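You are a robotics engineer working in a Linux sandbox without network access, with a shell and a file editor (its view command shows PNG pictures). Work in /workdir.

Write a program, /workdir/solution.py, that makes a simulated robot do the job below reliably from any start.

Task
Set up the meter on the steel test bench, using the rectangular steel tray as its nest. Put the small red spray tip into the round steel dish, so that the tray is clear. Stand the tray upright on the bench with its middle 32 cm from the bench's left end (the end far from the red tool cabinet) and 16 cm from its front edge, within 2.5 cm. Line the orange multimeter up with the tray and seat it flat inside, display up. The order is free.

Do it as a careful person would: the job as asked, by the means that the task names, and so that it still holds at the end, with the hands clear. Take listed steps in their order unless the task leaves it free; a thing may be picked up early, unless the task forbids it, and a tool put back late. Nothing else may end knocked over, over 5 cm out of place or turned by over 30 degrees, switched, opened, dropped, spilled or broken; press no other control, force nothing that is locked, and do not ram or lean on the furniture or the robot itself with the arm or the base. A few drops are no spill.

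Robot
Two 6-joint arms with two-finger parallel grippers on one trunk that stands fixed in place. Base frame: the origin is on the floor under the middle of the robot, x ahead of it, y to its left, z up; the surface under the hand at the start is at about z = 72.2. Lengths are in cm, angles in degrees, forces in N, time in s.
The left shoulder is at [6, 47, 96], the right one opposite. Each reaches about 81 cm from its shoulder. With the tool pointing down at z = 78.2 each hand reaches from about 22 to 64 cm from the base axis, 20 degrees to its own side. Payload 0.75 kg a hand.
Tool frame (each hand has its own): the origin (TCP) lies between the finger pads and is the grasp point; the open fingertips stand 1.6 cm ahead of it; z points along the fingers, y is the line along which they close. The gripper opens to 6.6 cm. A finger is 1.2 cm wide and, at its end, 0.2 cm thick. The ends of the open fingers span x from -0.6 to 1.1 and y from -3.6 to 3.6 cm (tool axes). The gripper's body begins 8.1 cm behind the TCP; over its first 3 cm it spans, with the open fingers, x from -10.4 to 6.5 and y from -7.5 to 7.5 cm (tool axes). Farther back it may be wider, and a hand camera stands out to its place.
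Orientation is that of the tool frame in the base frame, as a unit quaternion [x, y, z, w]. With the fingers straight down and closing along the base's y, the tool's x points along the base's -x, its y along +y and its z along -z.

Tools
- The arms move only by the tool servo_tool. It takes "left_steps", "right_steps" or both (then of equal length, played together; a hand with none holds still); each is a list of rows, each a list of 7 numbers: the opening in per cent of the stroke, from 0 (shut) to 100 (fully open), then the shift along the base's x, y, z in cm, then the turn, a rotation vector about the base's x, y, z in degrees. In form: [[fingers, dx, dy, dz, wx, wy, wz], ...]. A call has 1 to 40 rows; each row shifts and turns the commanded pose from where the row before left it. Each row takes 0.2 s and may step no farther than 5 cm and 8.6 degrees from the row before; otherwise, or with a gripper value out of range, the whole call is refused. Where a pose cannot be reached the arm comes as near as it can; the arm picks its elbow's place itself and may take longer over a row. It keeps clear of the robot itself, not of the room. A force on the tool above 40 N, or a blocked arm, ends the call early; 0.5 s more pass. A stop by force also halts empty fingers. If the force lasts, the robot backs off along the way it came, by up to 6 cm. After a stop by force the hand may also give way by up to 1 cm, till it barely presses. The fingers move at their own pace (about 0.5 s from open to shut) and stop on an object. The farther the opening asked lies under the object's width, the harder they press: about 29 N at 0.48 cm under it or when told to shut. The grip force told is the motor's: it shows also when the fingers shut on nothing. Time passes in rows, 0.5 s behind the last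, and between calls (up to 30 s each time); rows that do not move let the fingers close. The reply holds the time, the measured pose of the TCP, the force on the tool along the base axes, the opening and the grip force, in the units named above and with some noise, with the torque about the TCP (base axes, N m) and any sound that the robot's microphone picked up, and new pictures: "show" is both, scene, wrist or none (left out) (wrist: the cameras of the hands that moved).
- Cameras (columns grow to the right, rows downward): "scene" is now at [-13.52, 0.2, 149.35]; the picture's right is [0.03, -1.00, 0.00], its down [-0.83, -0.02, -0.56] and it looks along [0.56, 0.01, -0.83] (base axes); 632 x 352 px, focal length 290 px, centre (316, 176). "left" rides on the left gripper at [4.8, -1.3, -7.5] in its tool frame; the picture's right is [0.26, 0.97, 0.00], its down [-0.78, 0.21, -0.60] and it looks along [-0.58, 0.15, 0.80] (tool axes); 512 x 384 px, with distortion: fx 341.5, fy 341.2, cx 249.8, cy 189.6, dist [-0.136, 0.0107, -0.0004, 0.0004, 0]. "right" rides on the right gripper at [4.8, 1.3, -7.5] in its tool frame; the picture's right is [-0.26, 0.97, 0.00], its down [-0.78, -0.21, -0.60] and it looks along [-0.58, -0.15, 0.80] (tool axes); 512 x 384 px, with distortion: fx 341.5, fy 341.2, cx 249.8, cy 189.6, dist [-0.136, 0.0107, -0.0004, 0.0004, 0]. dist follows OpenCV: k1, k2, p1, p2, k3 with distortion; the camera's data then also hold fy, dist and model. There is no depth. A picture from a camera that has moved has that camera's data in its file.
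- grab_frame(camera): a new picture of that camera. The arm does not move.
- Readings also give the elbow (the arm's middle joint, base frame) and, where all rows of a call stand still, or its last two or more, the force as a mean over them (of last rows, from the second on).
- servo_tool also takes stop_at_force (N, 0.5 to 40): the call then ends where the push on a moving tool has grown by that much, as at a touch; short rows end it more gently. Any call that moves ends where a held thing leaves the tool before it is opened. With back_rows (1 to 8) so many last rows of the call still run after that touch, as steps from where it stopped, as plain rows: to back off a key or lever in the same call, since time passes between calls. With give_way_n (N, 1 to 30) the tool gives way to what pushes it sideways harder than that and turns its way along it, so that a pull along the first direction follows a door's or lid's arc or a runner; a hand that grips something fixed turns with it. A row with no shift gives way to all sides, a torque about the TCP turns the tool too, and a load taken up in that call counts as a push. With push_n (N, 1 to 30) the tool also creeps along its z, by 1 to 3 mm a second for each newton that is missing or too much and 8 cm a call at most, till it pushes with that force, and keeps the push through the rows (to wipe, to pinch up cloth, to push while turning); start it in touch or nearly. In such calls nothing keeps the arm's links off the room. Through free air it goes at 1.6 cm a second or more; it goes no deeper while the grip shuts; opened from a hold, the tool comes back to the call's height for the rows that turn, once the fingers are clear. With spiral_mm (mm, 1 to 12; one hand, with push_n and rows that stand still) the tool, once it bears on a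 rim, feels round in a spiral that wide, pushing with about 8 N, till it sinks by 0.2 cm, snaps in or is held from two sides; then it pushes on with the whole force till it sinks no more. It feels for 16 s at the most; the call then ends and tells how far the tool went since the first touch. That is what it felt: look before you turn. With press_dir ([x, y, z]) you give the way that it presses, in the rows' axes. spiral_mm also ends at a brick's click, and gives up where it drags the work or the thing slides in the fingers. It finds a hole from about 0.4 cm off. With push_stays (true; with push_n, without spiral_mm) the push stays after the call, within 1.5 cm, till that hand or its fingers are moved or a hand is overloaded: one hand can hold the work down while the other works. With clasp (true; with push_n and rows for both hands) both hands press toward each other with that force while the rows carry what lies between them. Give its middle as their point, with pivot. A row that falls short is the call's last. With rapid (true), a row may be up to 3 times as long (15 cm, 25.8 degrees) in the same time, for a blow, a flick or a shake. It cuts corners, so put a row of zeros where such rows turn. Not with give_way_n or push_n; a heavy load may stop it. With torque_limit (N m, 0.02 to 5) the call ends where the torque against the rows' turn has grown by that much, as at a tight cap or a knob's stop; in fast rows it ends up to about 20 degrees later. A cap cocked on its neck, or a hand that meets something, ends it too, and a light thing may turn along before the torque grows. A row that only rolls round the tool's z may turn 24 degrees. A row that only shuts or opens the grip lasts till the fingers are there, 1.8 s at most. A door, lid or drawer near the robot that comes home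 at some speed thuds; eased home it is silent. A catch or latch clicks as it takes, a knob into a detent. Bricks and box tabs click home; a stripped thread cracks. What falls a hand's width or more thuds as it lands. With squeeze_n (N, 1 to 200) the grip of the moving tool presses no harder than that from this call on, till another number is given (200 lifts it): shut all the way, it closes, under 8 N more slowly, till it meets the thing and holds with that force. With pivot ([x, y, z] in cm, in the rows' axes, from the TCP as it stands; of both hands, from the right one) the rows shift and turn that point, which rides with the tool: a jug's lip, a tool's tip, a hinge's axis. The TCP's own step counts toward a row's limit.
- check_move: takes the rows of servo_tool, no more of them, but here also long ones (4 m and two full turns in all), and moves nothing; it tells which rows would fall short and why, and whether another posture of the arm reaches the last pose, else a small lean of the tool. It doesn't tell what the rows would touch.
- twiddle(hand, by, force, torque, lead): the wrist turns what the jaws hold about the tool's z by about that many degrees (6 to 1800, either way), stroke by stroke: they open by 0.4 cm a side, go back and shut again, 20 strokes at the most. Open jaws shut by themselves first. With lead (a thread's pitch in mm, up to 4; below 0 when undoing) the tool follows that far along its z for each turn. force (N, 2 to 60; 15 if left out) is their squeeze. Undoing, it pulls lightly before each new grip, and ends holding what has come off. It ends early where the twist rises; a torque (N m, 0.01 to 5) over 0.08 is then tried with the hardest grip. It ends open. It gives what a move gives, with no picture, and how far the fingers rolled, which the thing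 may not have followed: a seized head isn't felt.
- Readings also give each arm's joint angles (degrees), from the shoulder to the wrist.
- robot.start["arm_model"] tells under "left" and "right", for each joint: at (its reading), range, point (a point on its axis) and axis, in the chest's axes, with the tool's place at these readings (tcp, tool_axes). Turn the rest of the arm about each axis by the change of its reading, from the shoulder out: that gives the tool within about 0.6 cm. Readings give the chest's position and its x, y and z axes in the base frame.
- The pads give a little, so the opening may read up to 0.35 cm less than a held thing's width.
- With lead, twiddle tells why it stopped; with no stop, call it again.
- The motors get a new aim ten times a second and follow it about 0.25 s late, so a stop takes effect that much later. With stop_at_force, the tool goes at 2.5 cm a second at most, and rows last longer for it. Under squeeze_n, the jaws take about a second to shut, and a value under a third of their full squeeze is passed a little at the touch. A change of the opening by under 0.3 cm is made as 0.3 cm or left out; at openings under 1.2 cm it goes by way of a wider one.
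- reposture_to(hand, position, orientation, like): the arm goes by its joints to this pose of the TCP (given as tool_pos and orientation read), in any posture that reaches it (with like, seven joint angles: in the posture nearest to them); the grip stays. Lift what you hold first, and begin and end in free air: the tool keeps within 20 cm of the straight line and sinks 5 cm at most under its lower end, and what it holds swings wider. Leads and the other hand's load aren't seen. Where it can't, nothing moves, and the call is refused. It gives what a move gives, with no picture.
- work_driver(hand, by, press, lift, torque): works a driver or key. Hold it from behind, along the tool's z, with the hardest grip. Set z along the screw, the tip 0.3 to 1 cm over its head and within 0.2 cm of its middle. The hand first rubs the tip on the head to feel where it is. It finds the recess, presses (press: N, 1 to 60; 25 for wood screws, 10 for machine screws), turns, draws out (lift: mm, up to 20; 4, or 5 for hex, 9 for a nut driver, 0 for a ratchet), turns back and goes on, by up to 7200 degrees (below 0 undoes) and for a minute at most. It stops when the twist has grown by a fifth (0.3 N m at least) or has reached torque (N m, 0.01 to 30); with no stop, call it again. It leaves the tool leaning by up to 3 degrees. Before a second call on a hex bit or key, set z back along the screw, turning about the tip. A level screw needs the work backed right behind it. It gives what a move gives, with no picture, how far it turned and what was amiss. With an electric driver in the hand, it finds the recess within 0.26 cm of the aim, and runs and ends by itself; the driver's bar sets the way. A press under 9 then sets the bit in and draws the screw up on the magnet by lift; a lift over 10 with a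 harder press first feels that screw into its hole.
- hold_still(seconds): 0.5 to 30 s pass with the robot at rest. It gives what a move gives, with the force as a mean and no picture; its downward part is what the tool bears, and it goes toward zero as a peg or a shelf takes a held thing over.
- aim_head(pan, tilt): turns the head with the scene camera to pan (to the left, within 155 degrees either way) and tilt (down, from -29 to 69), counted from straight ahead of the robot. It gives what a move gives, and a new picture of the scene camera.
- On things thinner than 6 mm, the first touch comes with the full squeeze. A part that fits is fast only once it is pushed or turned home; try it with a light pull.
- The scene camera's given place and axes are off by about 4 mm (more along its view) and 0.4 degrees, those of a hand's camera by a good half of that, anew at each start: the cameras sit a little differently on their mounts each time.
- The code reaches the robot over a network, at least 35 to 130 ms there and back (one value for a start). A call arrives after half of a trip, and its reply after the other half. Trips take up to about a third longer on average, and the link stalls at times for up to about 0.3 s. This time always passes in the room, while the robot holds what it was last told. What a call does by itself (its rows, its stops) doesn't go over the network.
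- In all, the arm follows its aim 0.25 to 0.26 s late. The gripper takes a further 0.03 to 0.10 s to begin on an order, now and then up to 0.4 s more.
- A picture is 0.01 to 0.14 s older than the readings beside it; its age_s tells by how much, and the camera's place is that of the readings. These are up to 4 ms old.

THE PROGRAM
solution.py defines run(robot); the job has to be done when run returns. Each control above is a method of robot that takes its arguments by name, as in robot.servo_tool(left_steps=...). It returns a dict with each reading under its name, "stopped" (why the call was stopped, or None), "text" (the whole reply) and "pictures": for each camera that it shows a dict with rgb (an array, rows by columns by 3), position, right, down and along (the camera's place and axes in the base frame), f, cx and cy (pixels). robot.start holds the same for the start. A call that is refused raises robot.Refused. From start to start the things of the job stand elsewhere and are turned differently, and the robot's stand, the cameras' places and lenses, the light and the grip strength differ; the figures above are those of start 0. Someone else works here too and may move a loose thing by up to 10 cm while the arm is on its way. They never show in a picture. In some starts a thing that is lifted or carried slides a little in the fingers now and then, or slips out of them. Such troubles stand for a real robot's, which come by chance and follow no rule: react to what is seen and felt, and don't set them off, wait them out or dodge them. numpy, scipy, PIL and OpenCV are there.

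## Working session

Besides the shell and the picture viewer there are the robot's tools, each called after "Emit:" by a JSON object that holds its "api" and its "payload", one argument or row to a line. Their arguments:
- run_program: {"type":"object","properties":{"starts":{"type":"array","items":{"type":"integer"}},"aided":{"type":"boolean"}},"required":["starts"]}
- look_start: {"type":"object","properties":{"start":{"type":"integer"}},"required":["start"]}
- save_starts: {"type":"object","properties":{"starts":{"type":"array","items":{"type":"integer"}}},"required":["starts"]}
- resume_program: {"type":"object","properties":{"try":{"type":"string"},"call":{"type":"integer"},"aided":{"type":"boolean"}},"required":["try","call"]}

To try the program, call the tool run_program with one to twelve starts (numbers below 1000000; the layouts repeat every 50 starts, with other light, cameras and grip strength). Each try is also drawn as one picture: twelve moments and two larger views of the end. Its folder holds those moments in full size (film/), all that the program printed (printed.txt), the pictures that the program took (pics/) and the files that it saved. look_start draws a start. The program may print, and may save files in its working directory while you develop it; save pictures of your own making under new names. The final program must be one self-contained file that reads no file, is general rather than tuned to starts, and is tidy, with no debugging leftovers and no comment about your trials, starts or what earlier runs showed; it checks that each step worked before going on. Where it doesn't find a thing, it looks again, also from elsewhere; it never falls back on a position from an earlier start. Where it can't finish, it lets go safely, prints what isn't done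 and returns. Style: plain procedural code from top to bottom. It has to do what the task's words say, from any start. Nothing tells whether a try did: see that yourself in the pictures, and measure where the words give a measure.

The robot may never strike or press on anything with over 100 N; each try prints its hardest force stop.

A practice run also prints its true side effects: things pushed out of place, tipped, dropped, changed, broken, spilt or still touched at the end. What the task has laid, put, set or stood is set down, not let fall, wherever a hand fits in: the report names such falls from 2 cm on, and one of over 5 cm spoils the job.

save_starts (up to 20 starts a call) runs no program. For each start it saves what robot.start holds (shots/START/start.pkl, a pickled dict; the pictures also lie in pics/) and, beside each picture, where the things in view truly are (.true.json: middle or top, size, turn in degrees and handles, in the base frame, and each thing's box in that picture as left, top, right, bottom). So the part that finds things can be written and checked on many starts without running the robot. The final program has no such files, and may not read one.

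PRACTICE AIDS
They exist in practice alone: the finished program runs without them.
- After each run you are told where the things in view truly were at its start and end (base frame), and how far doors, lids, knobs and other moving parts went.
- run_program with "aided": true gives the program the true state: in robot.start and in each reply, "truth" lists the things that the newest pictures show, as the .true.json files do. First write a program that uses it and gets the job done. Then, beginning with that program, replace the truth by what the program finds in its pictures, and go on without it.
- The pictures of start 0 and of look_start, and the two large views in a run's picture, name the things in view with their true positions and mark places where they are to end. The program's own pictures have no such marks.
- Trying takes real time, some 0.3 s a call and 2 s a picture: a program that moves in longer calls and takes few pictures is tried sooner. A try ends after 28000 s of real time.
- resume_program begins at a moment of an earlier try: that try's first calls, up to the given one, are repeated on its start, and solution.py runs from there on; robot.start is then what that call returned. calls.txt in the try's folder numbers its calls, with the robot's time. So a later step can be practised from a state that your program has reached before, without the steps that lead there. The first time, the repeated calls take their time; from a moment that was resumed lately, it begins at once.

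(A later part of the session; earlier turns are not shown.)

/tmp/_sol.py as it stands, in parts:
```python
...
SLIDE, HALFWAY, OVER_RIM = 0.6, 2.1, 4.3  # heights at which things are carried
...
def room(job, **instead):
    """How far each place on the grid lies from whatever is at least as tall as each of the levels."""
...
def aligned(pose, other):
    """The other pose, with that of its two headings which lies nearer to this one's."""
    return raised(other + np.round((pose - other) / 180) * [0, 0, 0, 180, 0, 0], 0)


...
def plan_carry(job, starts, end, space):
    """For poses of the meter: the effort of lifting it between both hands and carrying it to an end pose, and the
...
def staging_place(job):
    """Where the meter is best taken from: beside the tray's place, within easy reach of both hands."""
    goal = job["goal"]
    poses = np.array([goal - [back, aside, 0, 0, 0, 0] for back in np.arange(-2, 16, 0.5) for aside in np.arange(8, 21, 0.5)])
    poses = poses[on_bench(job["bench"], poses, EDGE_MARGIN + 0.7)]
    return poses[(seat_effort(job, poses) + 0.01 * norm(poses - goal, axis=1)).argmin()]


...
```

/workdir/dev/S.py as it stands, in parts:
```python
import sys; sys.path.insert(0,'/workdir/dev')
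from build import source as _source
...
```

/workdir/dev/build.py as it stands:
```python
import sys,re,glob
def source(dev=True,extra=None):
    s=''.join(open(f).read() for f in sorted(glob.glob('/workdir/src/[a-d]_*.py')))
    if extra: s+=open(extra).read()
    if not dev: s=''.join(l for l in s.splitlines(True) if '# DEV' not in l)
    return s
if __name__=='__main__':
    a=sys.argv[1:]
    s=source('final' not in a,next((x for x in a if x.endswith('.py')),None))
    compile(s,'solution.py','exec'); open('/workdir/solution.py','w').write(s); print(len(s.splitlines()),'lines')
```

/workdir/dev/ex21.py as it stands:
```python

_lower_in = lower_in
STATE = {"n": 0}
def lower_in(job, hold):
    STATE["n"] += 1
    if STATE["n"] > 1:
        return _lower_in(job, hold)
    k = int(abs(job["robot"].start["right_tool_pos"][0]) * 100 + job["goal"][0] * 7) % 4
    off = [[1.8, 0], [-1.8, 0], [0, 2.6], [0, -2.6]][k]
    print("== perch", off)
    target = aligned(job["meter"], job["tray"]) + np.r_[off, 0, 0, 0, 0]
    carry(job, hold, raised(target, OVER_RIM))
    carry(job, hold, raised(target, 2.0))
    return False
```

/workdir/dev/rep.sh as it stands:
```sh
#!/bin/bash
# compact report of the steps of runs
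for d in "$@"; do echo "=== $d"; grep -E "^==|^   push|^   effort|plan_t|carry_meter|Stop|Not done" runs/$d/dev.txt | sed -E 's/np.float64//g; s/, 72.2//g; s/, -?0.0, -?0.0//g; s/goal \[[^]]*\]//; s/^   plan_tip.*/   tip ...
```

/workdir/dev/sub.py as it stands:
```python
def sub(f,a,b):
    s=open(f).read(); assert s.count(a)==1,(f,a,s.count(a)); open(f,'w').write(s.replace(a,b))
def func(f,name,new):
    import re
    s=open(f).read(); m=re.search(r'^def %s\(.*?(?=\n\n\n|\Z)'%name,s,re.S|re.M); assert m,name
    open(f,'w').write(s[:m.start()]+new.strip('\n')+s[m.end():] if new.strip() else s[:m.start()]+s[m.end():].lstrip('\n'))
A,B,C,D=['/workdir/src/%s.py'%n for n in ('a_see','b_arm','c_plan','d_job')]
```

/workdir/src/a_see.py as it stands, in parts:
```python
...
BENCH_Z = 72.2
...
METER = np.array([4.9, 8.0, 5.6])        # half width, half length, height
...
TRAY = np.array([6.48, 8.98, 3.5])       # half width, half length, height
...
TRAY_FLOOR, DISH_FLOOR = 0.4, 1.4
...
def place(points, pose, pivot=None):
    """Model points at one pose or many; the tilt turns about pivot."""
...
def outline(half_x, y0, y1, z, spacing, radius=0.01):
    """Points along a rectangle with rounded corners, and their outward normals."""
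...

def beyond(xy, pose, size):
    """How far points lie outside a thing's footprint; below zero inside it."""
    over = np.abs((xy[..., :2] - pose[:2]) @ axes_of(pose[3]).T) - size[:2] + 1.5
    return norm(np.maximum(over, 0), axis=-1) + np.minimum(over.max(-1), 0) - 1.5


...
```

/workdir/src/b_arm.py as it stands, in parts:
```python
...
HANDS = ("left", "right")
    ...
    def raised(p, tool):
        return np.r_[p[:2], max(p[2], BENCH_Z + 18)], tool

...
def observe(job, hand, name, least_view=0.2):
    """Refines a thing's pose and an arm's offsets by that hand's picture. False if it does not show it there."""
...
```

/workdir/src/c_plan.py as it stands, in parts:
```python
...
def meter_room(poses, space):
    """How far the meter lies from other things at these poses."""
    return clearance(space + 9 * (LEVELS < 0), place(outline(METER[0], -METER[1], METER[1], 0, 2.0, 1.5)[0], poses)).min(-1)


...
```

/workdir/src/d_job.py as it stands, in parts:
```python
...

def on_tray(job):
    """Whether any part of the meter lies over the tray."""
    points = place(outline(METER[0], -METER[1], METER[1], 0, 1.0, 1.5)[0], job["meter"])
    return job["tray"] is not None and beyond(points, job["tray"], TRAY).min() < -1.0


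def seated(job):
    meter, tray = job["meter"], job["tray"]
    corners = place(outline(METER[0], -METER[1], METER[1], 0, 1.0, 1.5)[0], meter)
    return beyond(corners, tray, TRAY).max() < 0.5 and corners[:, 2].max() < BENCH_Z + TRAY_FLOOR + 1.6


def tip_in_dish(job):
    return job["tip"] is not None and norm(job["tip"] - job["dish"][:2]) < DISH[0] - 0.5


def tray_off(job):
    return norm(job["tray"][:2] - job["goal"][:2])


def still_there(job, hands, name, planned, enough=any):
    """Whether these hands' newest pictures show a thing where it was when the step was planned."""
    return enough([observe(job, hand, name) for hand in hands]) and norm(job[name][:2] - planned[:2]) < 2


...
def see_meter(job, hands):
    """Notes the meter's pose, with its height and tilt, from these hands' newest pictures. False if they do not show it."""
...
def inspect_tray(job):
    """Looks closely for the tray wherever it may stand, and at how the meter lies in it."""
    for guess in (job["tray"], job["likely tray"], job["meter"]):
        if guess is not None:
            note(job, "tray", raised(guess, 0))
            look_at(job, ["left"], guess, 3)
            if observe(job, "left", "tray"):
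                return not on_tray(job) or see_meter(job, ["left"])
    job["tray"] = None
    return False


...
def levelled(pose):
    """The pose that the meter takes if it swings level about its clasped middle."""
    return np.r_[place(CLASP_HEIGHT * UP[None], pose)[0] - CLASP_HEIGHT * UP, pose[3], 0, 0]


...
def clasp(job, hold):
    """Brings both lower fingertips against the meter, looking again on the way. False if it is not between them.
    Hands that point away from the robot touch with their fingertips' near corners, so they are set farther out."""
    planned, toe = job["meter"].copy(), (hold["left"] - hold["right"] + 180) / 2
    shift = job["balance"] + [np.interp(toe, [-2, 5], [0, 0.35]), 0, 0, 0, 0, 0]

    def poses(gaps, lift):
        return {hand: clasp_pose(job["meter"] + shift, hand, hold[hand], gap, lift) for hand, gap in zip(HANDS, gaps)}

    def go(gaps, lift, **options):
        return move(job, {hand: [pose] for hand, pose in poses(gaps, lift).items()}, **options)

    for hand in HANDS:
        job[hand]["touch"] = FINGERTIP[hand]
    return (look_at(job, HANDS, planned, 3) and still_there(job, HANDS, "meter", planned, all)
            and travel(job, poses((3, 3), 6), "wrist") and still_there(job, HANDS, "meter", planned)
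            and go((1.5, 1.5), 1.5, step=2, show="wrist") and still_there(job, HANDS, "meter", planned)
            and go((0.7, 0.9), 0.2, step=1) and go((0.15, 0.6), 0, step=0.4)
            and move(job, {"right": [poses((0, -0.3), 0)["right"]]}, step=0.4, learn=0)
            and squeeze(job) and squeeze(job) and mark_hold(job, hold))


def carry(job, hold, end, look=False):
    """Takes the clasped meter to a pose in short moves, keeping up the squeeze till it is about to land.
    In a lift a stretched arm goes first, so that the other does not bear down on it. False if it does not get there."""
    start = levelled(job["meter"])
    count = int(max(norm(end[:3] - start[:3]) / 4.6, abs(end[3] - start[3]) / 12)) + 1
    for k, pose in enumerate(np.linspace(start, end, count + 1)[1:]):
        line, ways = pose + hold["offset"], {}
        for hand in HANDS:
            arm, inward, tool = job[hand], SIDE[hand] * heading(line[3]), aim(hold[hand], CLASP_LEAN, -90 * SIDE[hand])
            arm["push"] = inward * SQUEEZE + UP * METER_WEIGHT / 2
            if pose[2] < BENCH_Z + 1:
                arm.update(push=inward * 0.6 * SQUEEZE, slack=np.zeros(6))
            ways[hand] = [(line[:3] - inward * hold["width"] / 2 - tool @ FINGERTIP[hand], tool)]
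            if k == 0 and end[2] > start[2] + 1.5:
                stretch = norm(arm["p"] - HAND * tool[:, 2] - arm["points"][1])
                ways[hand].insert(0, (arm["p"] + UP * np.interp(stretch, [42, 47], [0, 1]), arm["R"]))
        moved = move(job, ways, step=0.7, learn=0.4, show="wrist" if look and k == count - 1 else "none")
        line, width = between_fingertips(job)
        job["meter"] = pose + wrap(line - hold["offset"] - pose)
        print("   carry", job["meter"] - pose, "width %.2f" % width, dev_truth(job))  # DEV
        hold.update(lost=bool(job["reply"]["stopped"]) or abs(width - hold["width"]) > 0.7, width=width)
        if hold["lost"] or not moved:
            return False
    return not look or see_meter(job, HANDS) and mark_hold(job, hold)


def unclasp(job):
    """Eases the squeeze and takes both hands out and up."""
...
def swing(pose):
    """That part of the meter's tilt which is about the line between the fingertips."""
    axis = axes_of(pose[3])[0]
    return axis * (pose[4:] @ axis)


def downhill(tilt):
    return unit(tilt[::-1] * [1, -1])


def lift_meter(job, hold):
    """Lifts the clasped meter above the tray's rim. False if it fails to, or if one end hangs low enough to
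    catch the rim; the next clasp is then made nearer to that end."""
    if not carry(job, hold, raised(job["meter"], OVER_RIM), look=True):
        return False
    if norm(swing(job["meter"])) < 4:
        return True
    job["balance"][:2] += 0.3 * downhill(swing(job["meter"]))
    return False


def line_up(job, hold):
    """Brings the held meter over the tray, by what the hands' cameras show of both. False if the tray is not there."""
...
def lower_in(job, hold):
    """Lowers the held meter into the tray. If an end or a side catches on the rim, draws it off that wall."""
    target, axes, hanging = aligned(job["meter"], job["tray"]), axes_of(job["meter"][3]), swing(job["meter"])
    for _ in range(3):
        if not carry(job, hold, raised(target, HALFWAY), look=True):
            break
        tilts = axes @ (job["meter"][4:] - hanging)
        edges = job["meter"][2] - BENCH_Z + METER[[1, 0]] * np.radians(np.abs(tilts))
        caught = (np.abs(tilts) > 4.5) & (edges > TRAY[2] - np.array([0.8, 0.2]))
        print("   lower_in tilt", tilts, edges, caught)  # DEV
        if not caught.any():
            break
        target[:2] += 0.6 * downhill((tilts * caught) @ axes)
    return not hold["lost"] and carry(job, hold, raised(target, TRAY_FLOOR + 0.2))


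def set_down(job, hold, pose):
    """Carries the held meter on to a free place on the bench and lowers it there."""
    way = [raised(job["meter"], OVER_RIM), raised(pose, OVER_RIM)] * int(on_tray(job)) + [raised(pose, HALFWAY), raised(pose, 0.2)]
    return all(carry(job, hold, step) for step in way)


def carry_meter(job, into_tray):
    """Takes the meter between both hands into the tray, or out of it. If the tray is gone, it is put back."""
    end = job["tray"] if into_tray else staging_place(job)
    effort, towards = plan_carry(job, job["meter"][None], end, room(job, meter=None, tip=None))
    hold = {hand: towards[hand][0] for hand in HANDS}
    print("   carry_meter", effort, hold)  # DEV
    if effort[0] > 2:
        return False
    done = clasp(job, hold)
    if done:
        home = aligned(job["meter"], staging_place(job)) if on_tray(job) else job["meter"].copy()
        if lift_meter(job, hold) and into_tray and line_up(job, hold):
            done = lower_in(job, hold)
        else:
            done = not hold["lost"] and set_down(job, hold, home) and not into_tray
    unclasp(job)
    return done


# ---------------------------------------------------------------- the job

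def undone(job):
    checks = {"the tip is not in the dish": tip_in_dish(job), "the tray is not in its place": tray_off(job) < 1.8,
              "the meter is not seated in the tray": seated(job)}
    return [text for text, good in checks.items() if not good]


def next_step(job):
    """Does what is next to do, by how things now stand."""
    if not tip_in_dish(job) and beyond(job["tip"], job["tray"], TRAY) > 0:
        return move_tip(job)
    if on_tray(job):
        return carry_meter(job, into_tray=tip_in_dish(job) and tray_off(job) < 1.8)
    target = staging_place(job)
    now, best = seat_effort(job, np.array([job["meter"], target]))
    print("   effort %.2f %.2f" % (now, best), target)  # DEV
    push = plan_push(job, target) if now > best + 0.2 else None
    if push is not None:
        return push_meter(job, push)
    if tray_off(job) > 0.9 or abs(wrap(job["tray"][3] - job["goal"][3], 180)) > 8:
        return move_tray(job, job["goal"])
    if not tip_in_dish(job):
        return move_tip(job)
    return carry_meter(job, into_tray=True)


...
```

```bash
cd /workdir; ls runs | tail -20; bash dev/rep.sh $(ls runs | grep '^037')
```

```text
035_start104
035_start105
035_start106
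035_start107
035_start109
035_start112
035_start113
035_start118
035_start124
035_start151
036_start110
036_start111
036_start114
036_start115
036_start116
036_start119
037_start110
037_start111
037_start114
037_start119
=== 037_start110

4.7 [] meter [40.1, -6.9, -90.8] tray [40.2, 22.9, 90.7] tip [40.2, 23.0] tray(40.3 22.0 73.9 -90 0) meter(40.3 -8.0 75.0 -90 0) effort 0.61 0.16 push right [90. 0. 8.] == done True
35.7 [] meter [32.4, -7.0, -89.3] tray [40.2, 22.9, 90.7] tip [40.2, 23.0] tray(40.3 22.0 73.9 -90 0) meter(32.5 -8.0 75.0 -90 0) effort 0.19 0.16 tray left (0, 0, -90, 0) 0.0 == done True
61.2 [] meter [32.4, -7.0, -89.4] tray [31.3, 10.6, 91.1] tip [31.2, 10.9] tray(31.4 10.0 73.9 -90 0) meter(32.5 -8.0 75.0 -90 0) effort 0.19 0.16 tip == done True
94.1 [] meter [32.4, -7.0, -89.4] tray [31.5, 10.7, 90.0] tip [59.3, 9.9] tray(31.4 10.0 73.9 -90 0) meter(32.5 -8.0 75.0 -90 0) effort 0.19 0.16 carry_meter [0.24] == perch [-1.8, 0] == done False
148.7 [] meter [29.4, 11.0, 74.0, 271.7, -0.5, 11.4] tray [31.5, 11.0, 91.3] tip [59.3, 10.0] tray(31.3 10.3 73.9 -88 0) meter(29.9 10.4 77.0 -88 12) carry_meter [0.28] Stopped: stopped in row 4 (left hand): the force on the tool passed its limit at 40 N (the 
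204.6 [] meter [31.9, -7.7, 73.6, 268.8, 0.3, 12.4] tray [32.5, -7.2, 79.9] tip [59.3, 10.0] tray(33.4 -8.5 73.9 -101 0) meter(32.5 -8.4 77.0 -91 12) carry_meter [0.11] Stopped: stopped in row 5 (left hand): the force on the tool passed its limit at 40 N (the 
250.4 [] meter [32.0, -7.8, 73.4, 268.7, 0.5, 12.3] tray [32.6, -7.2, 80.3] tip [59.3, 10.0] tray(33.4 -8.6 73.9 -101 0) meter(32.5 -8.6 77.0 -91 12) carry_meter [0.11] == done True
295.9 [] meter [32.1, -7.8, 73.3, -91.1, 0.7, 12.1] tray [32.6, -7.2, 80.5] tip [59.3, 10.0] tray(33.4 -8.6 73.9 -101 0) meter(32.5 -8.5 77.0 -91 12) carry_meter [0.12] Stopped: stopped in row 6 (left hand): the force on the tool passed its limit at 40 N (the 
342.0 [] meter [32.1, -7.8, 73.3, -90.8, 1.7, 11.1] tray [32.7, -7.3, 81.0] tip [59.3, 10.0] tray(33.1 -8.7 73.9 -100 0) meter(32.3 -8.6 77.0 -91 11) carry_meter [0.18] Stopped: stopped in row 5 (left hand): the force on the tool passed its limit at 40 N (the 
388.1 [] meter [32.1, -8.0, 73.3, -91.1, 1.6, 10.8] tray [32.7, -7.4, 81.3] tip [59.3, 10.0] tray(33.1 -8.7 73.9 -100 0) meter(32.3 -8.7 77.0 -91 11) carry_meter [0.19] == done False
434.3 [] meter [33.7, -8.3, 71.9, -95.2, -0.2, -0.9] tray [33.0, -6.7, 81.4] tip [59.3, 9.9] tray(32.7 -8.5 73.9 -99 0) meter(32.9 -8.4 75.4 -95 0) carry_meter [1.24] == done True
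480.6 [] meter [33.0, -7.4, 71.8, 271.2, 0.4, -0.7] tray [32.8, -6.9, 82.2] tip [59.3, 9.9] tray(31.9 -8.4 73.9 -96 0) meter(31.8 -8.2 75.4 -89 0) carry_meter [2.31] == done False
492.2 [] meter [33.1, -7.3, 71.9, -88.8, 0.6, -1.2] tray [32.9, -7.2, 83.5] tip [59.3, 9.9] tray(31.9 -8.4 73.9 -96 0) meter(31.8 -8.2 75.4 -89 0) carry_meter [1.97] Stopped: stopped in row 5 (left hand): the force on the tool passed its limit at 40 N (the rea
581.0 ['tray'] meter [32.7, -7.6, 270.8] tray None tip [59.2, 10.3] tray(31.9 -8.4 73.9 -96 0) meter(31.7 -8.6 76.9 -91 11) Not done: the tray was not found

=== 037_start111

3.9 [] meter [29.2, -16.8, 153.4] tray [40.5, 16.8, 91.3] tip [40.2, 16.8] tray(40.8 17.0 73.9 -90 0) meter(29.5 -17.2 75.0 154 0) effort 8.04 0.47 push right [ 0. -5.1 4.5] == done True
29.9 [] meter [32.8, -19.5, 132.5] tray [40.5, 16.8, 91.3] tip [40.3, 16.9] tray(40.8 17.0 73.9 -90 0) meter(33.2 -19.9 75.0 133 0) effort 5.11 0.47 push right [180. -5.1 10. ] == done True
59.1 [] meter [30.1, -10.2, 83.0] tray [40.5, 16.8, 91.3] tip [40.3, 16.9] tray(40.8 17.0 73.9 -90 0) meter(30.4 -10.5 75.0 84 0) effort 0.56 0.47 tray left (0, 0, -90, 0) 0.0 == done True
83.9 [] meter [30.1, -10.2, 83.0] tray [36.0, 4.4, 89.6] tip [35.9, 4.7] tray(36.5 4.7 73.9 -91 0) meter(30.4 -10.5 75.0 84 0) effort 0.56 0.47 tip == done True
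117.6 [] meter [30.1, -10.2, 83.0] tray [36.1, 4.4, 89.7] tip [60.7, 2.9] tray(36.5 4.7 73.9 -91 0) meter(30.4 -10.5 75.0 84 0) effort 0.56 0.47 carry_meter [0.55] == perch [0, -2.6] == done False
169.9 [] meter [36.6, 1.3, 74.3, 88.8, -21.7, 0.4] tray [36.1, 4.2, 88.8] tip [60.7, 2.9] tray(36.4 4.1 73.9 -91 0) meter(37.0 2.2 77.0 89 22) carry_meter [0.38] Stopped: stopped in row 9 (left hand): the force on the tool passed its limit at 40 N (the reading
205.6 [] meter [35.1, 1.1, 74.1, 89.7, -21.8, 0.3] tray [35.5, 3.9, 89.6] tip [60.7, 3.0] tray(36.0 3.9 73.9 -90 0) meter(35.5 2.2 77.0 90 21) carry_meter [0.59] == done True
247.9 [] meter [35.1, 3.7, 72.1, 88.9, -0.2, 0.5] tray [35.3, 4.0, 90.1] tip [60.7, 2.9] tray(35.8 3.9 73.9 -90 0) meter(35.6 3.8 75.4 89 0)

=== 037_start114

4.2 [] meter [30.1, -13.4, 209.7] tray [36.7, 17.5, 90.3] tip [36.8, 17.7] tray(37.0 17.8 73.9 -90 0) meter(30.3 -13.5 75.0 -150 0) effort 8.23 0.19 push right [ 0. 5.1 10. ] == done False
19.5 [] meter [30.9, -6.6, 211.8] tray [36.7, 17.5, 90.3] tip [36.8, 17.7] tray(37.0 17.8 73.9 -90 0) meter(31.1 -6.7 75.0 -148 0) effort 5.44 0.19 push right [0. 5.1 3. ] == done True
43.0 [] meter [33.3, -4.7, 226.4] tray [36.7, 17.5, 90.3] tip [36.8, 17.7] tray(37.0 17.8 73.9 -90 0) meter(33.5 -4.8 75.0 -133 0) effort 3.75 0.19 push left [180. 3.4 8. ] == done True
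69.5 [] meter [30.4, -11.2, -101.2] tray [36.7, 17.5, 90.3] tip [36.8, 17.7] tray(37.0 17.8 73.9 -90 0) meter(30.6 -11.3 75.0 -101 0) effort 0.45 0.19 push right [0. 3.4 3. ] == done True
92.9 [] meter [30.5, -8.6, -90.2] tray [36.7, 17.5, 90.3] tip [36.8, 17.8] tray(37.0 17.8 73.9 -90 0) meter(30.6 -8.7 75.0 -90 0) effort 0.19 0.19 tray left (0, 0, -90, 0) 0.0 == done True
117.2 [] meter [30.5, -8.6, -90.3] tray [36.4, 9.9, 92.1] tip [36.5, 9.9] tray(36.6 10.0 73.9 -89 0) meter(30.6 -8.7 75.0 -90 0) effort 0.19 0.19 tip == done True
150.9 [] meter [30.5, -8.6, -90.2] tray [36.5, 10.0, 90.2] tip [56.6, 10.7] tray(36.6 10.0 73.9 -89 0) meter(30.6 -8.7 75.0 -90 0) effort 0.19 0.19 carry_meter [0.2] == perch [1.8, 0] == done False
206.5 [] meter [39.6, 9.9, 74.0, -89.9, -0.3, -13.3] tray [36.6, 10.1, 90.3] tip [56.5, 10.7] tray(36.6 10.0 73.9 -89 0) meter(38.8 9.9 77.1 -90 13) carry_meter [1.03] Stopped: stopped in row 8 (right hand): the force on the tool passed its limit at 40 N (the 
252.4 [] meter [37.0, 2.1, 74.2, -94.9, -1.0, -13.8] tray [38.8, 3.2, 84.6] tip [56.5, 10.7] tray(33.5 3.9 73.9 -95 0) meter(36.3 2.4 77.2 -95 13) carry_meter [0.04] == done True
302.1 [] meter [30.1, -9.0, -90.3, -2.4, 0.1] tray [30.3, -6.7, 89.6] tip [56.5, 10.7] tray(30.3 -7.2 73.9 -90 0) meter(30.0 -8.5 75.4 -90 0) carry_meter [0.63] == done True
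346.0 [] meter [29.9, -8.2, 71.9, -89.6, -1.0, 0.1] tray [30.1, -6.7, 89.5] tip [56.5, 10.7] tray(30.5 -7.2 73.9 -91 0) meter(30.0 -8.3 75.4 -89 0) carry_meter [0.63] == done True
390.8 [] meter [30.6, -8.7, 71.7, -90.0, -1.1, -0.4] tray [29.9, -6.8, 89.4] tip [56.5, 10.7] tray(30.9 -7.9 73.9 -91 0) meter(30.3 -8.7 75.4 -90 0) carry_meter [0.88] == done True
436.1 [] meter [30.0, -8.3, 73.1, 269.5, -0.4, 11.1] tray [29.9, -7.0, 89.3] tip [56.5, 10.7] tray(31.0 -7.8 73.9 -91 0) meter(30.2 -8.6 76.9 -91 12) carry_meter [0.11] == done True
479.8 [] meter [30.0, -8.5, 72.8, 270.0, -0.9, 10.9] tray [29.9, -7.1, 89.2] tip [56.5, 10.7] tray(31.0 -7.8 73.9 -91 0) meter(30.1 -8.7 77.0 -90 12) carry_meter [0.14] == done True
523.8 [] meter [29.8, -8.6, 72.7, 269.5, -0.8, 11.1] tray [29.9, -7.1, 89.1] tip [56.6, 10.7] tray(31.0 -7.8 73.9 -91 0) meter(30.0 -8.8 77.0 -90 12) carry_meter [0.31] == done True
568.9 [] meter [29.8, -8.5, 72.7, -89.9, -0.4, 11.5] tray [29.9, -7.1, 89.1] tip [56.5, 10.7] tray(31.0 -7.8 73.9 -91 0) meter(30.0 -8.7 77.0 -90 12) carry_meter [0.31] == done True
613.3 [] meter [30.0, -8.8, 72.4, 272.1, -1.6, 11.0] tray [29.9, -7.1, 89.3] tip [56.6, 10.7] tray(31.0 -7.9 73.9 -90 0) meter(30.1 -8.8 77.0 -88 12) carry_meter [0.51] == done True
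657.8 [] meter [30.0, -8.4, 70.6, -91.5, 0.2, 0.1] tray [29.9, -7.1, 88.8] tip [56.5, 10.7] tray(30.2 -7.9 73.9 -91 0) meter(29.6 -8.7 75.4 -91 0) carry_meter [2.19] == done False
669.5 [] meter [30.1, -8.4, 70.6, -91.6, 0.3, 0.1] tray [29.9, -7.1, 88.7] tip [56.6, 10.7] tray(30.2 -7.9 73.9 -91 0) meter(29.6 -8.7 75.4 -91 0) carry_meter [2.18] == done False
681.4 [] meter [30.1, -8.4, 70.6, -91.5, 0.1, 0.0] tray [29.8, -7.1, 88.7] tip [56.5, 10.7] tray(30.2 -7.9 73.9 -91 0) meter(29.6 -8.7 75.4 -91 0) carry_meter [2.12] == done False
693.2 [] meter [30.0, -8.4, 70.6, -91.5, 0.2, 0.1] tray [29.9, -7.1, 88.7] tip [56.6, 10.7] tray(30.2 -7.9 73.9 -91 0) meter(29.6 -8.7 75.4 -91 0) Not done: the tray is not in its place

=== 037_start119

4.1 [] meter [32.5, -17.8, 196.1] tray [36.5, 20.0, 90.5] tip [36.7, 20.2] tray(37.0 20.9 73.9 -90 0) meter(32.7 -17.3 75.0 -164 0) effort 14.64 0.49 push right [0. 5.1 8. ] == done False
19.1 [] meter [32.2, -24.2, 194.2] tray [36.5, 20.0, 90.5] tip [36.7, 20.2] tray(37.0 20.9 73.9 -90 0) meter(32.4 -23.6 75.0 -166 0) effort 21.67 0.49 push right [90. 2.7 6. ] == done True
45.6 [] meter [30.4, -18.8, 206.6] tray [36.5, 20.0, 90.5] tip [36.7, 20.2] tray(37.0 20.9 73.9 -90 0) meter(30.6 -18.3 75.0 -154 0) effort 12.26 0.49 push right [ 0. 5.1 10. ] == done True
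70.0 [] meter [36.2, -11.2, -107.2] tray [36.5, 20.0, 90.5] tip [36.7, 20.2] tray(37.0 20.9 73.9 -90 0) meter(36.5 -10.7 75.0 -107 0) effort 2.03 0.49 push right [90. 2.7 6. ] == done True
98.9 [] meter [30.3, -9.5, -96.3] tray [36.5, 20.0, 90.5] tip [36.7, 20.2] tray(37.0 20.9 73.9 -90 0) meter(30.6 -8.9 75.0 -96 0) effort 1.12 0.49 push left [180. 3.4 1.5] == done True
122.2 [] meter [30.2, -10.9, -90.7] tray [36.5, 20.0, 90.5] tip [36.7, 20.2] tray(37.0 20.9 73.9 -90 0) meter(30.4 -10.3 75.0 -91 0) effort 0.60 0.49 tray left (0, 0, -90, 0) 0.0 == done True
148.2 [] meter [30.2, -10.9, -90.7] tray [36.2, 3.8, 90.6] tip [36.4, 3.9] tray(36.7 4.5 73.9 -91 0) meter(30.4 -10.3 75.0 -91 0) effort 0.60 0.49 tip == done True
181.4 [] meter [30.2, -10.9, -90.7] tray [36.3, 3.9, 89.6] tip [58.3, -0.0] tray(36.6 4.5 73.9 -91 0) meter(30.4 -10.3 75.0 -91 0) effort 0.60 0.49 carry_meter [0.59] == perch [0, -2.6] == done False
233.7 [] meter [36.8, 0.4, 74.2, 269.2, -21.8, 0.3] tray [36.3, 3.2, 89.2] tip [58.3, -0.0] tray(36.7 3.9 73.9 -91 0) meter(37.1 2.1 77.0 -91 21) carry_meter [0.45] == done False
255.3 [] meter [36.7, 0.4, 74.2, -90.8, -22.2, 0.7] tray [36.2, 3.3, 89.2] tip [58.3, -0.0] tray(36.7 3.9 73.9 -91 0) meter(37.1 2.1 77.0 -91 21) carry_meter [0.46] == done False
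277.0 [] meter [36.6, 0.4, 74.2, -90.7, -21.9, 0.8] tray [36.1, 3.3, 89.3] tip [58.3, -0.0] tray(36.7 3.9 73.9 -91 0) meter(37.1 2.1 77.0 -91 21) carry_meter [0.45] == done False
298.5 [] meter [36.5, 0.5, 74.2, -90.6, -21.7, 0.9] tray [36.1, 3.3, 89.4] tip [58.3, -0.0] tray(36.7 3.9 73.9 -91 0) meter(37.1 2.1 77.0 -91 21) carry_meter [0.45] == done False
319.8 [] meter [36.4, 0.5, 74.2, 269.5, -21.7, 0.9] tray [36.0, 3.3, 89.4] tip [58.3, -0.0] tray(36.7 3.9 73.9 -91 0) meter(37.1 2.1 77.0 -91 21) Not done: the meter is not seated in the tray
```

```bash
cd /workdir; cp -r src src_v6; cat > /tmp/e1.py <<'EOF'
import sys; sys.path.insert(0,'/workdir/dev')
from sub import *
sub(A,'''def beyond(xy, pose, size):''','''def underside(poses, spacing=1.0):
    """Points round the meter's underside at one pose or many."""
    return place(outline(METER[0], -METER[1], METER[1], 0, spacing, 1.5)[0], poses)


def beyond(xy, pose, size):''')
sub(C,'''place(outline(METER[0], -METER[1], METER[1], 0, 2.0, 1.5)[0], poses)).min(-1)''','''underside(poses, 2.0)).min(-1)''')
func(D,'on_tray','''
def on_tray(job):
    """Whether any part of the meter lies over the tray."""
    return job["tray"] is not None and beyond(underside(job["meter"]), job["tray"], TRAY).min() < -1.0
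''')
func(D,'seated','''
def seated(job):
    edge = underside(job["meter"])
    return beyond(edge, job["tray"], TRAY).max() < 0.5 and np.ptp(edge[:, 2]) < 1.6
''')
sub(D,'''            if observe(job, "left", "tray"):
                return not on_tray(job) or see_meter(job, ["left"])
''','''            if not observe(job, "left", "tray"):
                continue
            if not on_tray(job):
                return True
            if see_meter(job, ["left"]):
                job["meter"][2] += BENCH_Z + TRAY_FLOOR - underside(job["meter"])[:, 2].min()
                return True
''')
sub(D,'''still_there(job, HANDS, "meter", planned, all)''','''still_there(job, HANDS, "meter", planned, any if on_tray(job) else all)''')
func(D,'lift_meter','''
def hangs_level(job, before):
    """Whether both ends of the lifted meter clear the rim. If one has sunk, the next clasp is made nearer to it."""
    sunk = swing(job["meter"]) - before
    if norm(sunk) > 4 and norm(before) < 4:
        job["balance"][:2] += 0.3 * downhill(sunk)
    return norm(swing(job["meter"])) < 4
''')
func(D,'carry_meter','''
def carry_meter(job, into_tray):
    """Takes the meter between both hands into the tray, or out of it. If that goes amiss, it is put back."""
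    end = job["tray"] if into_tray else staging_place(job)
    effort, towards = plan_carry(job, job["meter"][None], end, room(job, meter=None, tip=None))
    hold = {hand: towards[hand][0] for hand in HANDS}
    print("   carry_meter", effort, hold)  # DEV
    if effort[0] > 2:
        return False
    done = clasp(job, hold)
    if done:
        home, from_tray = job["meter"].copy(), on_tray(job)
        clear = carry(job, hold, raised(home, OVER_RIM), look=True) and hangs_level(job, swing(home))
        if hold["lost"]:
            done = False
        elif clear and not into_tray:
            done = set_down(job, hold, aligned(home, end))
        elif from_tray:
            line_up(job, hold)
            done = not hold["lost"] and lower_in(job, hold) and into_tray
        elif clear and line_up(job, hold):
            done = lower_in(job, hold)
        else:
            done = not hold["lost"] and set_down(job, hold, home) and False
    unclasp(job)
    return done
''')
sub(D,'''carry_meter(job, into_tray=tip_in_dish(job) and tray_off(job) < 1.8)''','''carry_meter(job, into_tray=tip_in_dish(job) and not seated(job))''')
EOF
python3 /tmp/e1.py; python3 dev/build.py dev/ex21.py
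```

```text
1447 lines
```

```bash
cd /workdir; cat > /tmp/e2.py <<'EOF'
import sys; sys.path.insert(0,'/workdir/dev')
from sub import *
func(D,'hangs_level','''
def lift_meter(job, hold):
    """Lifts the clasped meter above the tray's rim. False if it fails to, or if one end hangs low enough to
    catch the rim. If that end sank in the lift, the next clasp is made nearer to it."""
    was_level = norm(swing(job["meter"])) < 4
    if not carry(job, hold, raised(job["meter"], OVER_RIM), look=True):
        return False
    if norm(swing(job["meter"])) < 4:
        return True
    job["balance"][:2] += 0.3 * was_level * downhill(swing(job["meter"]))
    return False
''')
func(D,'carry_meter','''
def seat(job, hold):
    """Takes the clasped meter into the tray, from the bench or from the rim. If the tray is gone, it is put back."""
    home, perched = job["meter"].copy(), on_tray(job)
    if (lift_meter(job, hold) or perched) and (line_up(job, hold) or perched):
        return lower_in(job, hold)
    set_down(job, hold, home)
    return False


def unseat(job, hold):
    """Takes the clasped meter out of the tray. If it would not clear the rim, it is put back."""
    if lift_meter(job, hold):
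        return set_down(job, hold, aligned(job["meter"], staging_place(job)))
    lower_in(job, hold)
    return False


def carry_meter(job, action):
    """Clasps the meter between both hands, seats or unseats it, and lets go."""
    end = job["tray"] if action is seat else staging_place(job)
    effort, towards = plan_carry(job, job["meter"][None], end, room(job, meter=None, tip=None))
    hold = {"lost": False, **{hand: towards[hand][0] for hand in HANDS}}
    print("   carry_meter", effort, hold)  # DEV
    if effort[0] > 2:
        return False
    done = clasp(job, hold) and action(job, hold)
    unclasp(job)
    return done
''')
sub(D,'''carry_meter(job, into_tray=tip_in_dish(job) and not seated(job))''','''carry_meter(job, unseat if seated(job) or not tip_in_dish(job) else seat)''')
sub(D,'''carry_meter(job, into_tray=True)''','''carry_meter(job, seat)''')
sub(D,'''    start = levelled(job["meter"])
    count =''','''    if hold["lost"]:
        return False
    start = levelled(job["meter"])
    count =''')
sub(D,'''    return not hold["lost"] and carry(job, hold, raised(target, TRAY_FLOOR + 0.2))''','''    return carry(job, hold, raised(target, TRAY_FLOOR + 0.2))''')
EOF
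python3 /tmp/e2.py; python3 dev/build.py dev/ex21.py
```

```text
1456 lines
```

Emit:
{"api": "run_program", "payload": {
  "starts": [110,111,114,119,115,116],
  "aided": true
}}

```text
start 110: the program ran to its end; ended at 195 s after 73 calls; force stops 0; side effects: none; picture: runs/038_start110/film.png
truly, at the start (base frame, cm): red spray tip middle [40.3, 22.0, 74.0], turned -90.0 degrees; parts dish top [60.3, 7.0, 73.6], turned -90.0 degrees; steel drip tray middle [40.3, 22.0, 73.9], turned -90.0 degrees; the steel test bench top [37.0, 15.0, 72.2], turned -90.0 degrees; orange multimeter middle [40.3, -8.0, 75.0], turned -90.0 degrees; drip tray top [40.3, 22.0, 72.6], turned -90.0 degrees; steel parts dish middle [60.3, 7.0, 74.3], turned -90.0 degrees; drive isolator middle [68.6, -11.1, 120.9], turned to 0.0 degrees (shut 0.0, open 90.0)
truly, at the end (base frame, cm): red spray tip middle [58.3, 8.3, 75.0], turned -71.0 degrees; parts dish top [60.3, 7.0, 73.6], turned -90.0 degrees; steel drip tray middle [31.2, 9.2, 73.9], turned -89.0 degrees; the steel test bench top [37.0, 15.0, 72.2], turned -90.0 degrees; orange multimeter middle [31.3, 9.4, 75.4], turned -89.0 degrees; motor shaft middle [27.8, -59.4, 83.5], turned to 0.0 degrees (shut 0.0, open 360.0); brass hose nipple middle [22.0, -36.2, 73.9], turned -50.0 degrees; brass hose union middle [44.3, -39.4, 73.7], turned -110.0 degrees; speed dial of the drive middle [67.5, -59.6, 113.9], turned to 0.0 degrees (shut 0.0, open 240.0)
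truly, parts that move: drive isolator turns from 0 (shut) to 90 (open) degrees: 0 at the start, 0 to 0 on the way, 0 at the end; motor shaft turns from 0 (shut) to 360 (open) degrees: 0 at the start, 0 to 0 on the way, 0 at the end; speed dial of the drive turns from 0 (shut) to 240 (open) degrees: 0 at the start, 0 to 0 on the way, 0 at the end
TTTFT Done.

start 111: the program ran to its end; ended at 215 s after 75 calls; force stops 0; side effects: none; picture: runs/038_start111/film.png
truly, at the start (base frame, cm): red spray tip middle [40.8, 17.0, 74.0], turned -90.0 degrees; parts dish top [60.8, 2.0, 73.6], turned -90.0 degrees; steel drip tray middle [40.8, 17.0, 73.9], turned -90.0 degrees; the steel test bench top [42.0, 10.0, 72.2], turned -90.0 degrees; orange multimeter middle [29.5, -17.2, 75.0], turned 154.0 degrees; drip tray top [40.8, 17.0, 72.6], turned -90.0 degrees; steel parts dish middle [60.8, 2.0, 74.3], turned -90.0 degrees; brass hose nipple middle [27.0, -41.2, 73.9], turned -50.0 degrees; black spray gun middle [54.1, -28.7, 73.8], turned -80.0 degrees
truly, at the end (base frame, cm): red spray tip middle [60.7, 2.6, 75.0], turned -31.0 degrees; parts dish top [60.8, 2.0, 73.6], turned -90.0 degrees; steel drip tray middle [36.6, 3.7, 73.9], turned -91.0 degrees; the steel test bench top [42.0, 10.0, 72.2], turned -90.0 degrees; orange multimeter middle [36.8, 2.7, 75.4], turned 88.0 degrees; brass hose nipple middle [27.0, -41.2, 73.9], turned -50.0 degrees; motor shaft middle [32.8, -64.4, 83.5], turned to 0.0 degrees (shut 0.0, open 360.0); brass hose union middle [44.8, -44.4, 73.7], turned -110.0 degrees; black spray gun middle [54.1, -28.7, 73.8], turned -80.0 degrees
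truly, parts that move: motor shaft turns from 0 (shut) to 360 (open) degrees: 0 at the start, 0 to 0 on the way, 0 at the end
FTTTTTF Done.

start 114: the program ran to its end; ended at 212 s after 81 calls; force stops 0; side effects: none; picture: runs/038_start114/film.png
truly, at the start (base frame, cm): red spray tip middle [37.0, 17.8, 74.0], turned -90.0 degrees; parts dish top [57.0, 9.0, 73.6], turned -160.0 degrees; steel drip tray middle [37.0, 17.8, 73.9], turned -90.0 degrees; the steel test bench top [42.0, 15.0, 72.2], turned -90.0 degrees; orange multimeter middle [30.3, -13.5, 75.0], turned -150.0 degrees; drip tray top [37.0, 17.8, 72.6], turned -90.0 degrees; brass hose nipple middle [27.0, -36.2, 73.9], turned -50.0 degrees; black spray gun middle [50.3, -27.9, 73.8], turned -80.0 degrees; steel parts dish middle [57.0, 9.0, 74.3], turned -160.0 degrees; black filter housing middle [67.0, -22.6, 76.6], turned -90.0 degrees
truly, at the end (base frame, cm): red spray tip middle [55.9, 10.9, 75.0], turned -28.0 degrees; parts dish top [57.0, 9.0, 73.6], turned -160.0 degrees; steel drip tray middle [36.5, 10.3, 73.9], turned -90.0 degrees; the steel test bench top [42.0, 15.0, 72.2], turned -90.0 degrees; orange multimeter middle [36.3, 10.2, 75.4], turned -90.0 degrees; motor shaft middle [32.8, -59.4, 83.5], turned to 0.0 degrees (shut 0.0, open 360.0); brass hose nipple middle [27.0, -36.2, 73.9], turned -50.0 degrees; brass hose union middle [41.0, -43.6, 73.7], turned -110.0 degrees; black spray gun middle [50.3, -27.9, 73.8], turned -80.0 degrees
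truly, parts that move: motor shaft turns from 0 (shut) to 360 (open) degrees: 0 at the start, 0 to 0 on the way, 0 at the end
TTTTFT Done.

start 119: the program ran to its end; ended at 253 s after 95 calls; force stops 0; side effects: none; picture: runs/038_start119/film.png
truly, at the start (base frame, cm): red spray tip middle [37.0, 20.9, 74.0], turned -90.0 degrees; parts dish top [57.5, 0.8, 73.6], turned 61.0 degrees; steel drip tray middle [37.0, 20.9, 73.9], turned -90.0 degrees; the steel test bench top [42.0, 10.0, 72.2], turned -90.0 degrees; orange multimeter middle [32.7, -17.3, 75.0], turned -164.0 degrees; drip tray top [37.0, 20.9, 72.6], turned -90.0 degrees; steel parts dish middle [57.5, 0.8, 74.3], turned 61.0 degrees; black spray gun middle [50.3, -24.8, 73.8], turned -80.0 degrees; brass hose union middle [41.0, -40.5, 73.7], turned -110.0 degrees; brass hose nipple middle [27.0, -41.2, 73.9], turned -50.0 degrees; black filter housing middle [67.0, -19.5, 76.6], turned -90.0 degrees
truly, at the end (base frame, cm): red spray tip middle [58.6, 1.1, 75.0], turned -130.0 degrees; parts dish top [57.5, 0.8, 73.6], turned 61.0 degrees; steel drip tray middle [37.7, 3.5, 73.9], turned -91.0 degrees; the steel test bench top [42.0, 10.0, 72.2], turned -90.0 degrees; orange multimeter middle [37.6, 3.5, 75.4], turned -94.0 degrees; brass hose nipple middle [27.0, -41.2, 73.9], turned -50.0 degrees; motor shaft middle [32.8, -64.4, 83.5], turned to 0.0 degrees (shut 0.0, open 360.0); brass hose union middle [41.0, -40.5, 73.7], turned -110.0 degrees; black spray gun middle [50.3, -24.8, 73.8], turned -80.0 degrees
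truly, parts that move: motor shaft turns from 0 (shut) to 360 (open) degrees: 0 at the start, 0 to 0 on the way, 0 at the end
FTTTTTFT Done.

start 115: the program ran to its end; ended at 212 s after 83 calls; force stops 0; side effects: none; picture: runs/038_start115/film.png
truly, at the start (base frame, cm): red spray tip middle [37.0, 26.3, 74.0], turned -90.0 degrees; parts dish top [58.0, 10.3, 73.6], turned 54.0 degrees; steel drip tray middle [37.0, 26.3, 73.9], turned -90.0 degrees; the steel test bench top [42.0, 15.0, 72.2], turned -90.0 degrees; orange multimeter middle [30.2, -10.9, 75.0], turned 67.0 degrees; drip tray top [37.0, 26.3, 72.6], turned -90.0 degrees; black spray gun middle [50.3, -19.4, 73.8], turned -80.0 degrees; steel parts dish middle [58.0, 10.3, 74.3], turned 54.0 degrees; brass hose union middle [41.0, -35.1, 73.7], turned -110.0 degrees; black filter housing middle [67.0, -14.1, 76.6], turned -90.0 degrees; brass hose nipple middle [27.0, -36.2, 73.9], turned -50.0 degrees
truly, at the end (base frame, cm): red spray tip middle [57.8, 11.8, 75.0], turned -106.0 degrees; parts dish top [58.0, 10.3, 73.6], turned 54.0 degrees; steel drip tray middle [37.8, 9.9, 73.9], turned -91.0 degrees; the steel test bench top [42.0, 15.0, 72.2], turned -90.0 degrees; orange multimeter middle [37.5, 9.9, 75.4], turned 87.0 degrees; motor shaft middle [32.8, -59.4, 83.5], turned to 0.0 degrees (shut 0.0, open 360.0); brass hose nipple middle [27.0, -36.2, 73.9], turned -50.0 degrees; brass hose union middle [41.0, -35.1, 73.7], turned -110.0 degrees
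truly, parts that move: motor shaft turns from 0 (shut) to 360 (open) degrees: 0 at the start, 0 to 0 on the way, 0 at the end
TTTTFT Done.

start 116: the program ran to its end; ended at 364 s after 144 calls; force stops 1, the hardest at 40 N; side effects: none; picture: runs/038_start116/film.png
truly, at the start (base frame, cm): red spray tip middle [37.0, 17.2, 74.0], turned -90.0 degrees; parts dish top [55.1, -4.9, 73.6], turned 87.0 degrees; steel drip tray middle [37.0, 17.2, 73.9], turned -90.0 degrees; the steel test bench top [42.0, 15.0, 72.2], turned -90.0 degrees; orange multimeter middle [32.2, -8.9, 75.0], turned 12.0 degrees; drip tray top [37.0, 17.2, 72.6], turned -90.0 degrees; steel parts dish middle [55.1, -4.9, 74.3], turned 87.0 degrees; brass hose nipple middle [27.0, -36.2, 73.9], turned -50.0 degrees
truly, at the end (base frame, cm): red spray tip middle [54.9, -5.1, 75.0], turned -112.0 degrees; parts dish top [55.1, -4.9, 73.6], turned 87.0 degrees; steel drip tray middle [36.0, 11.1, 73.9], turned -94.0 degrees; the steel test bench top [42.0, 15.0, 72.2], turned -90.0 degrees; orange multimeter middle [35.3, 11.5, 75.4], turned 86.0 degrees; motor shaft middle [32.8, -59.4, 83.5], turned to 0.0 degrees (shut 0.0, open 360.0); brass hose nipple middle [27.0, -36.2, 73.9], turned -50.0 degrees; brass hose union middle [41.0, -44.2, 73.7], turned -110.0 degrees; black spray gun middle [50.3, -28.5, 73.8], turned -80.0 degrees
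truly, parts that move: motor shaft turns from 0 (shut) to 360 (open) degrees: 0 at the start, 0 to 0 on the way, 0 at the end
TTTTTFTTSFT Done.
```

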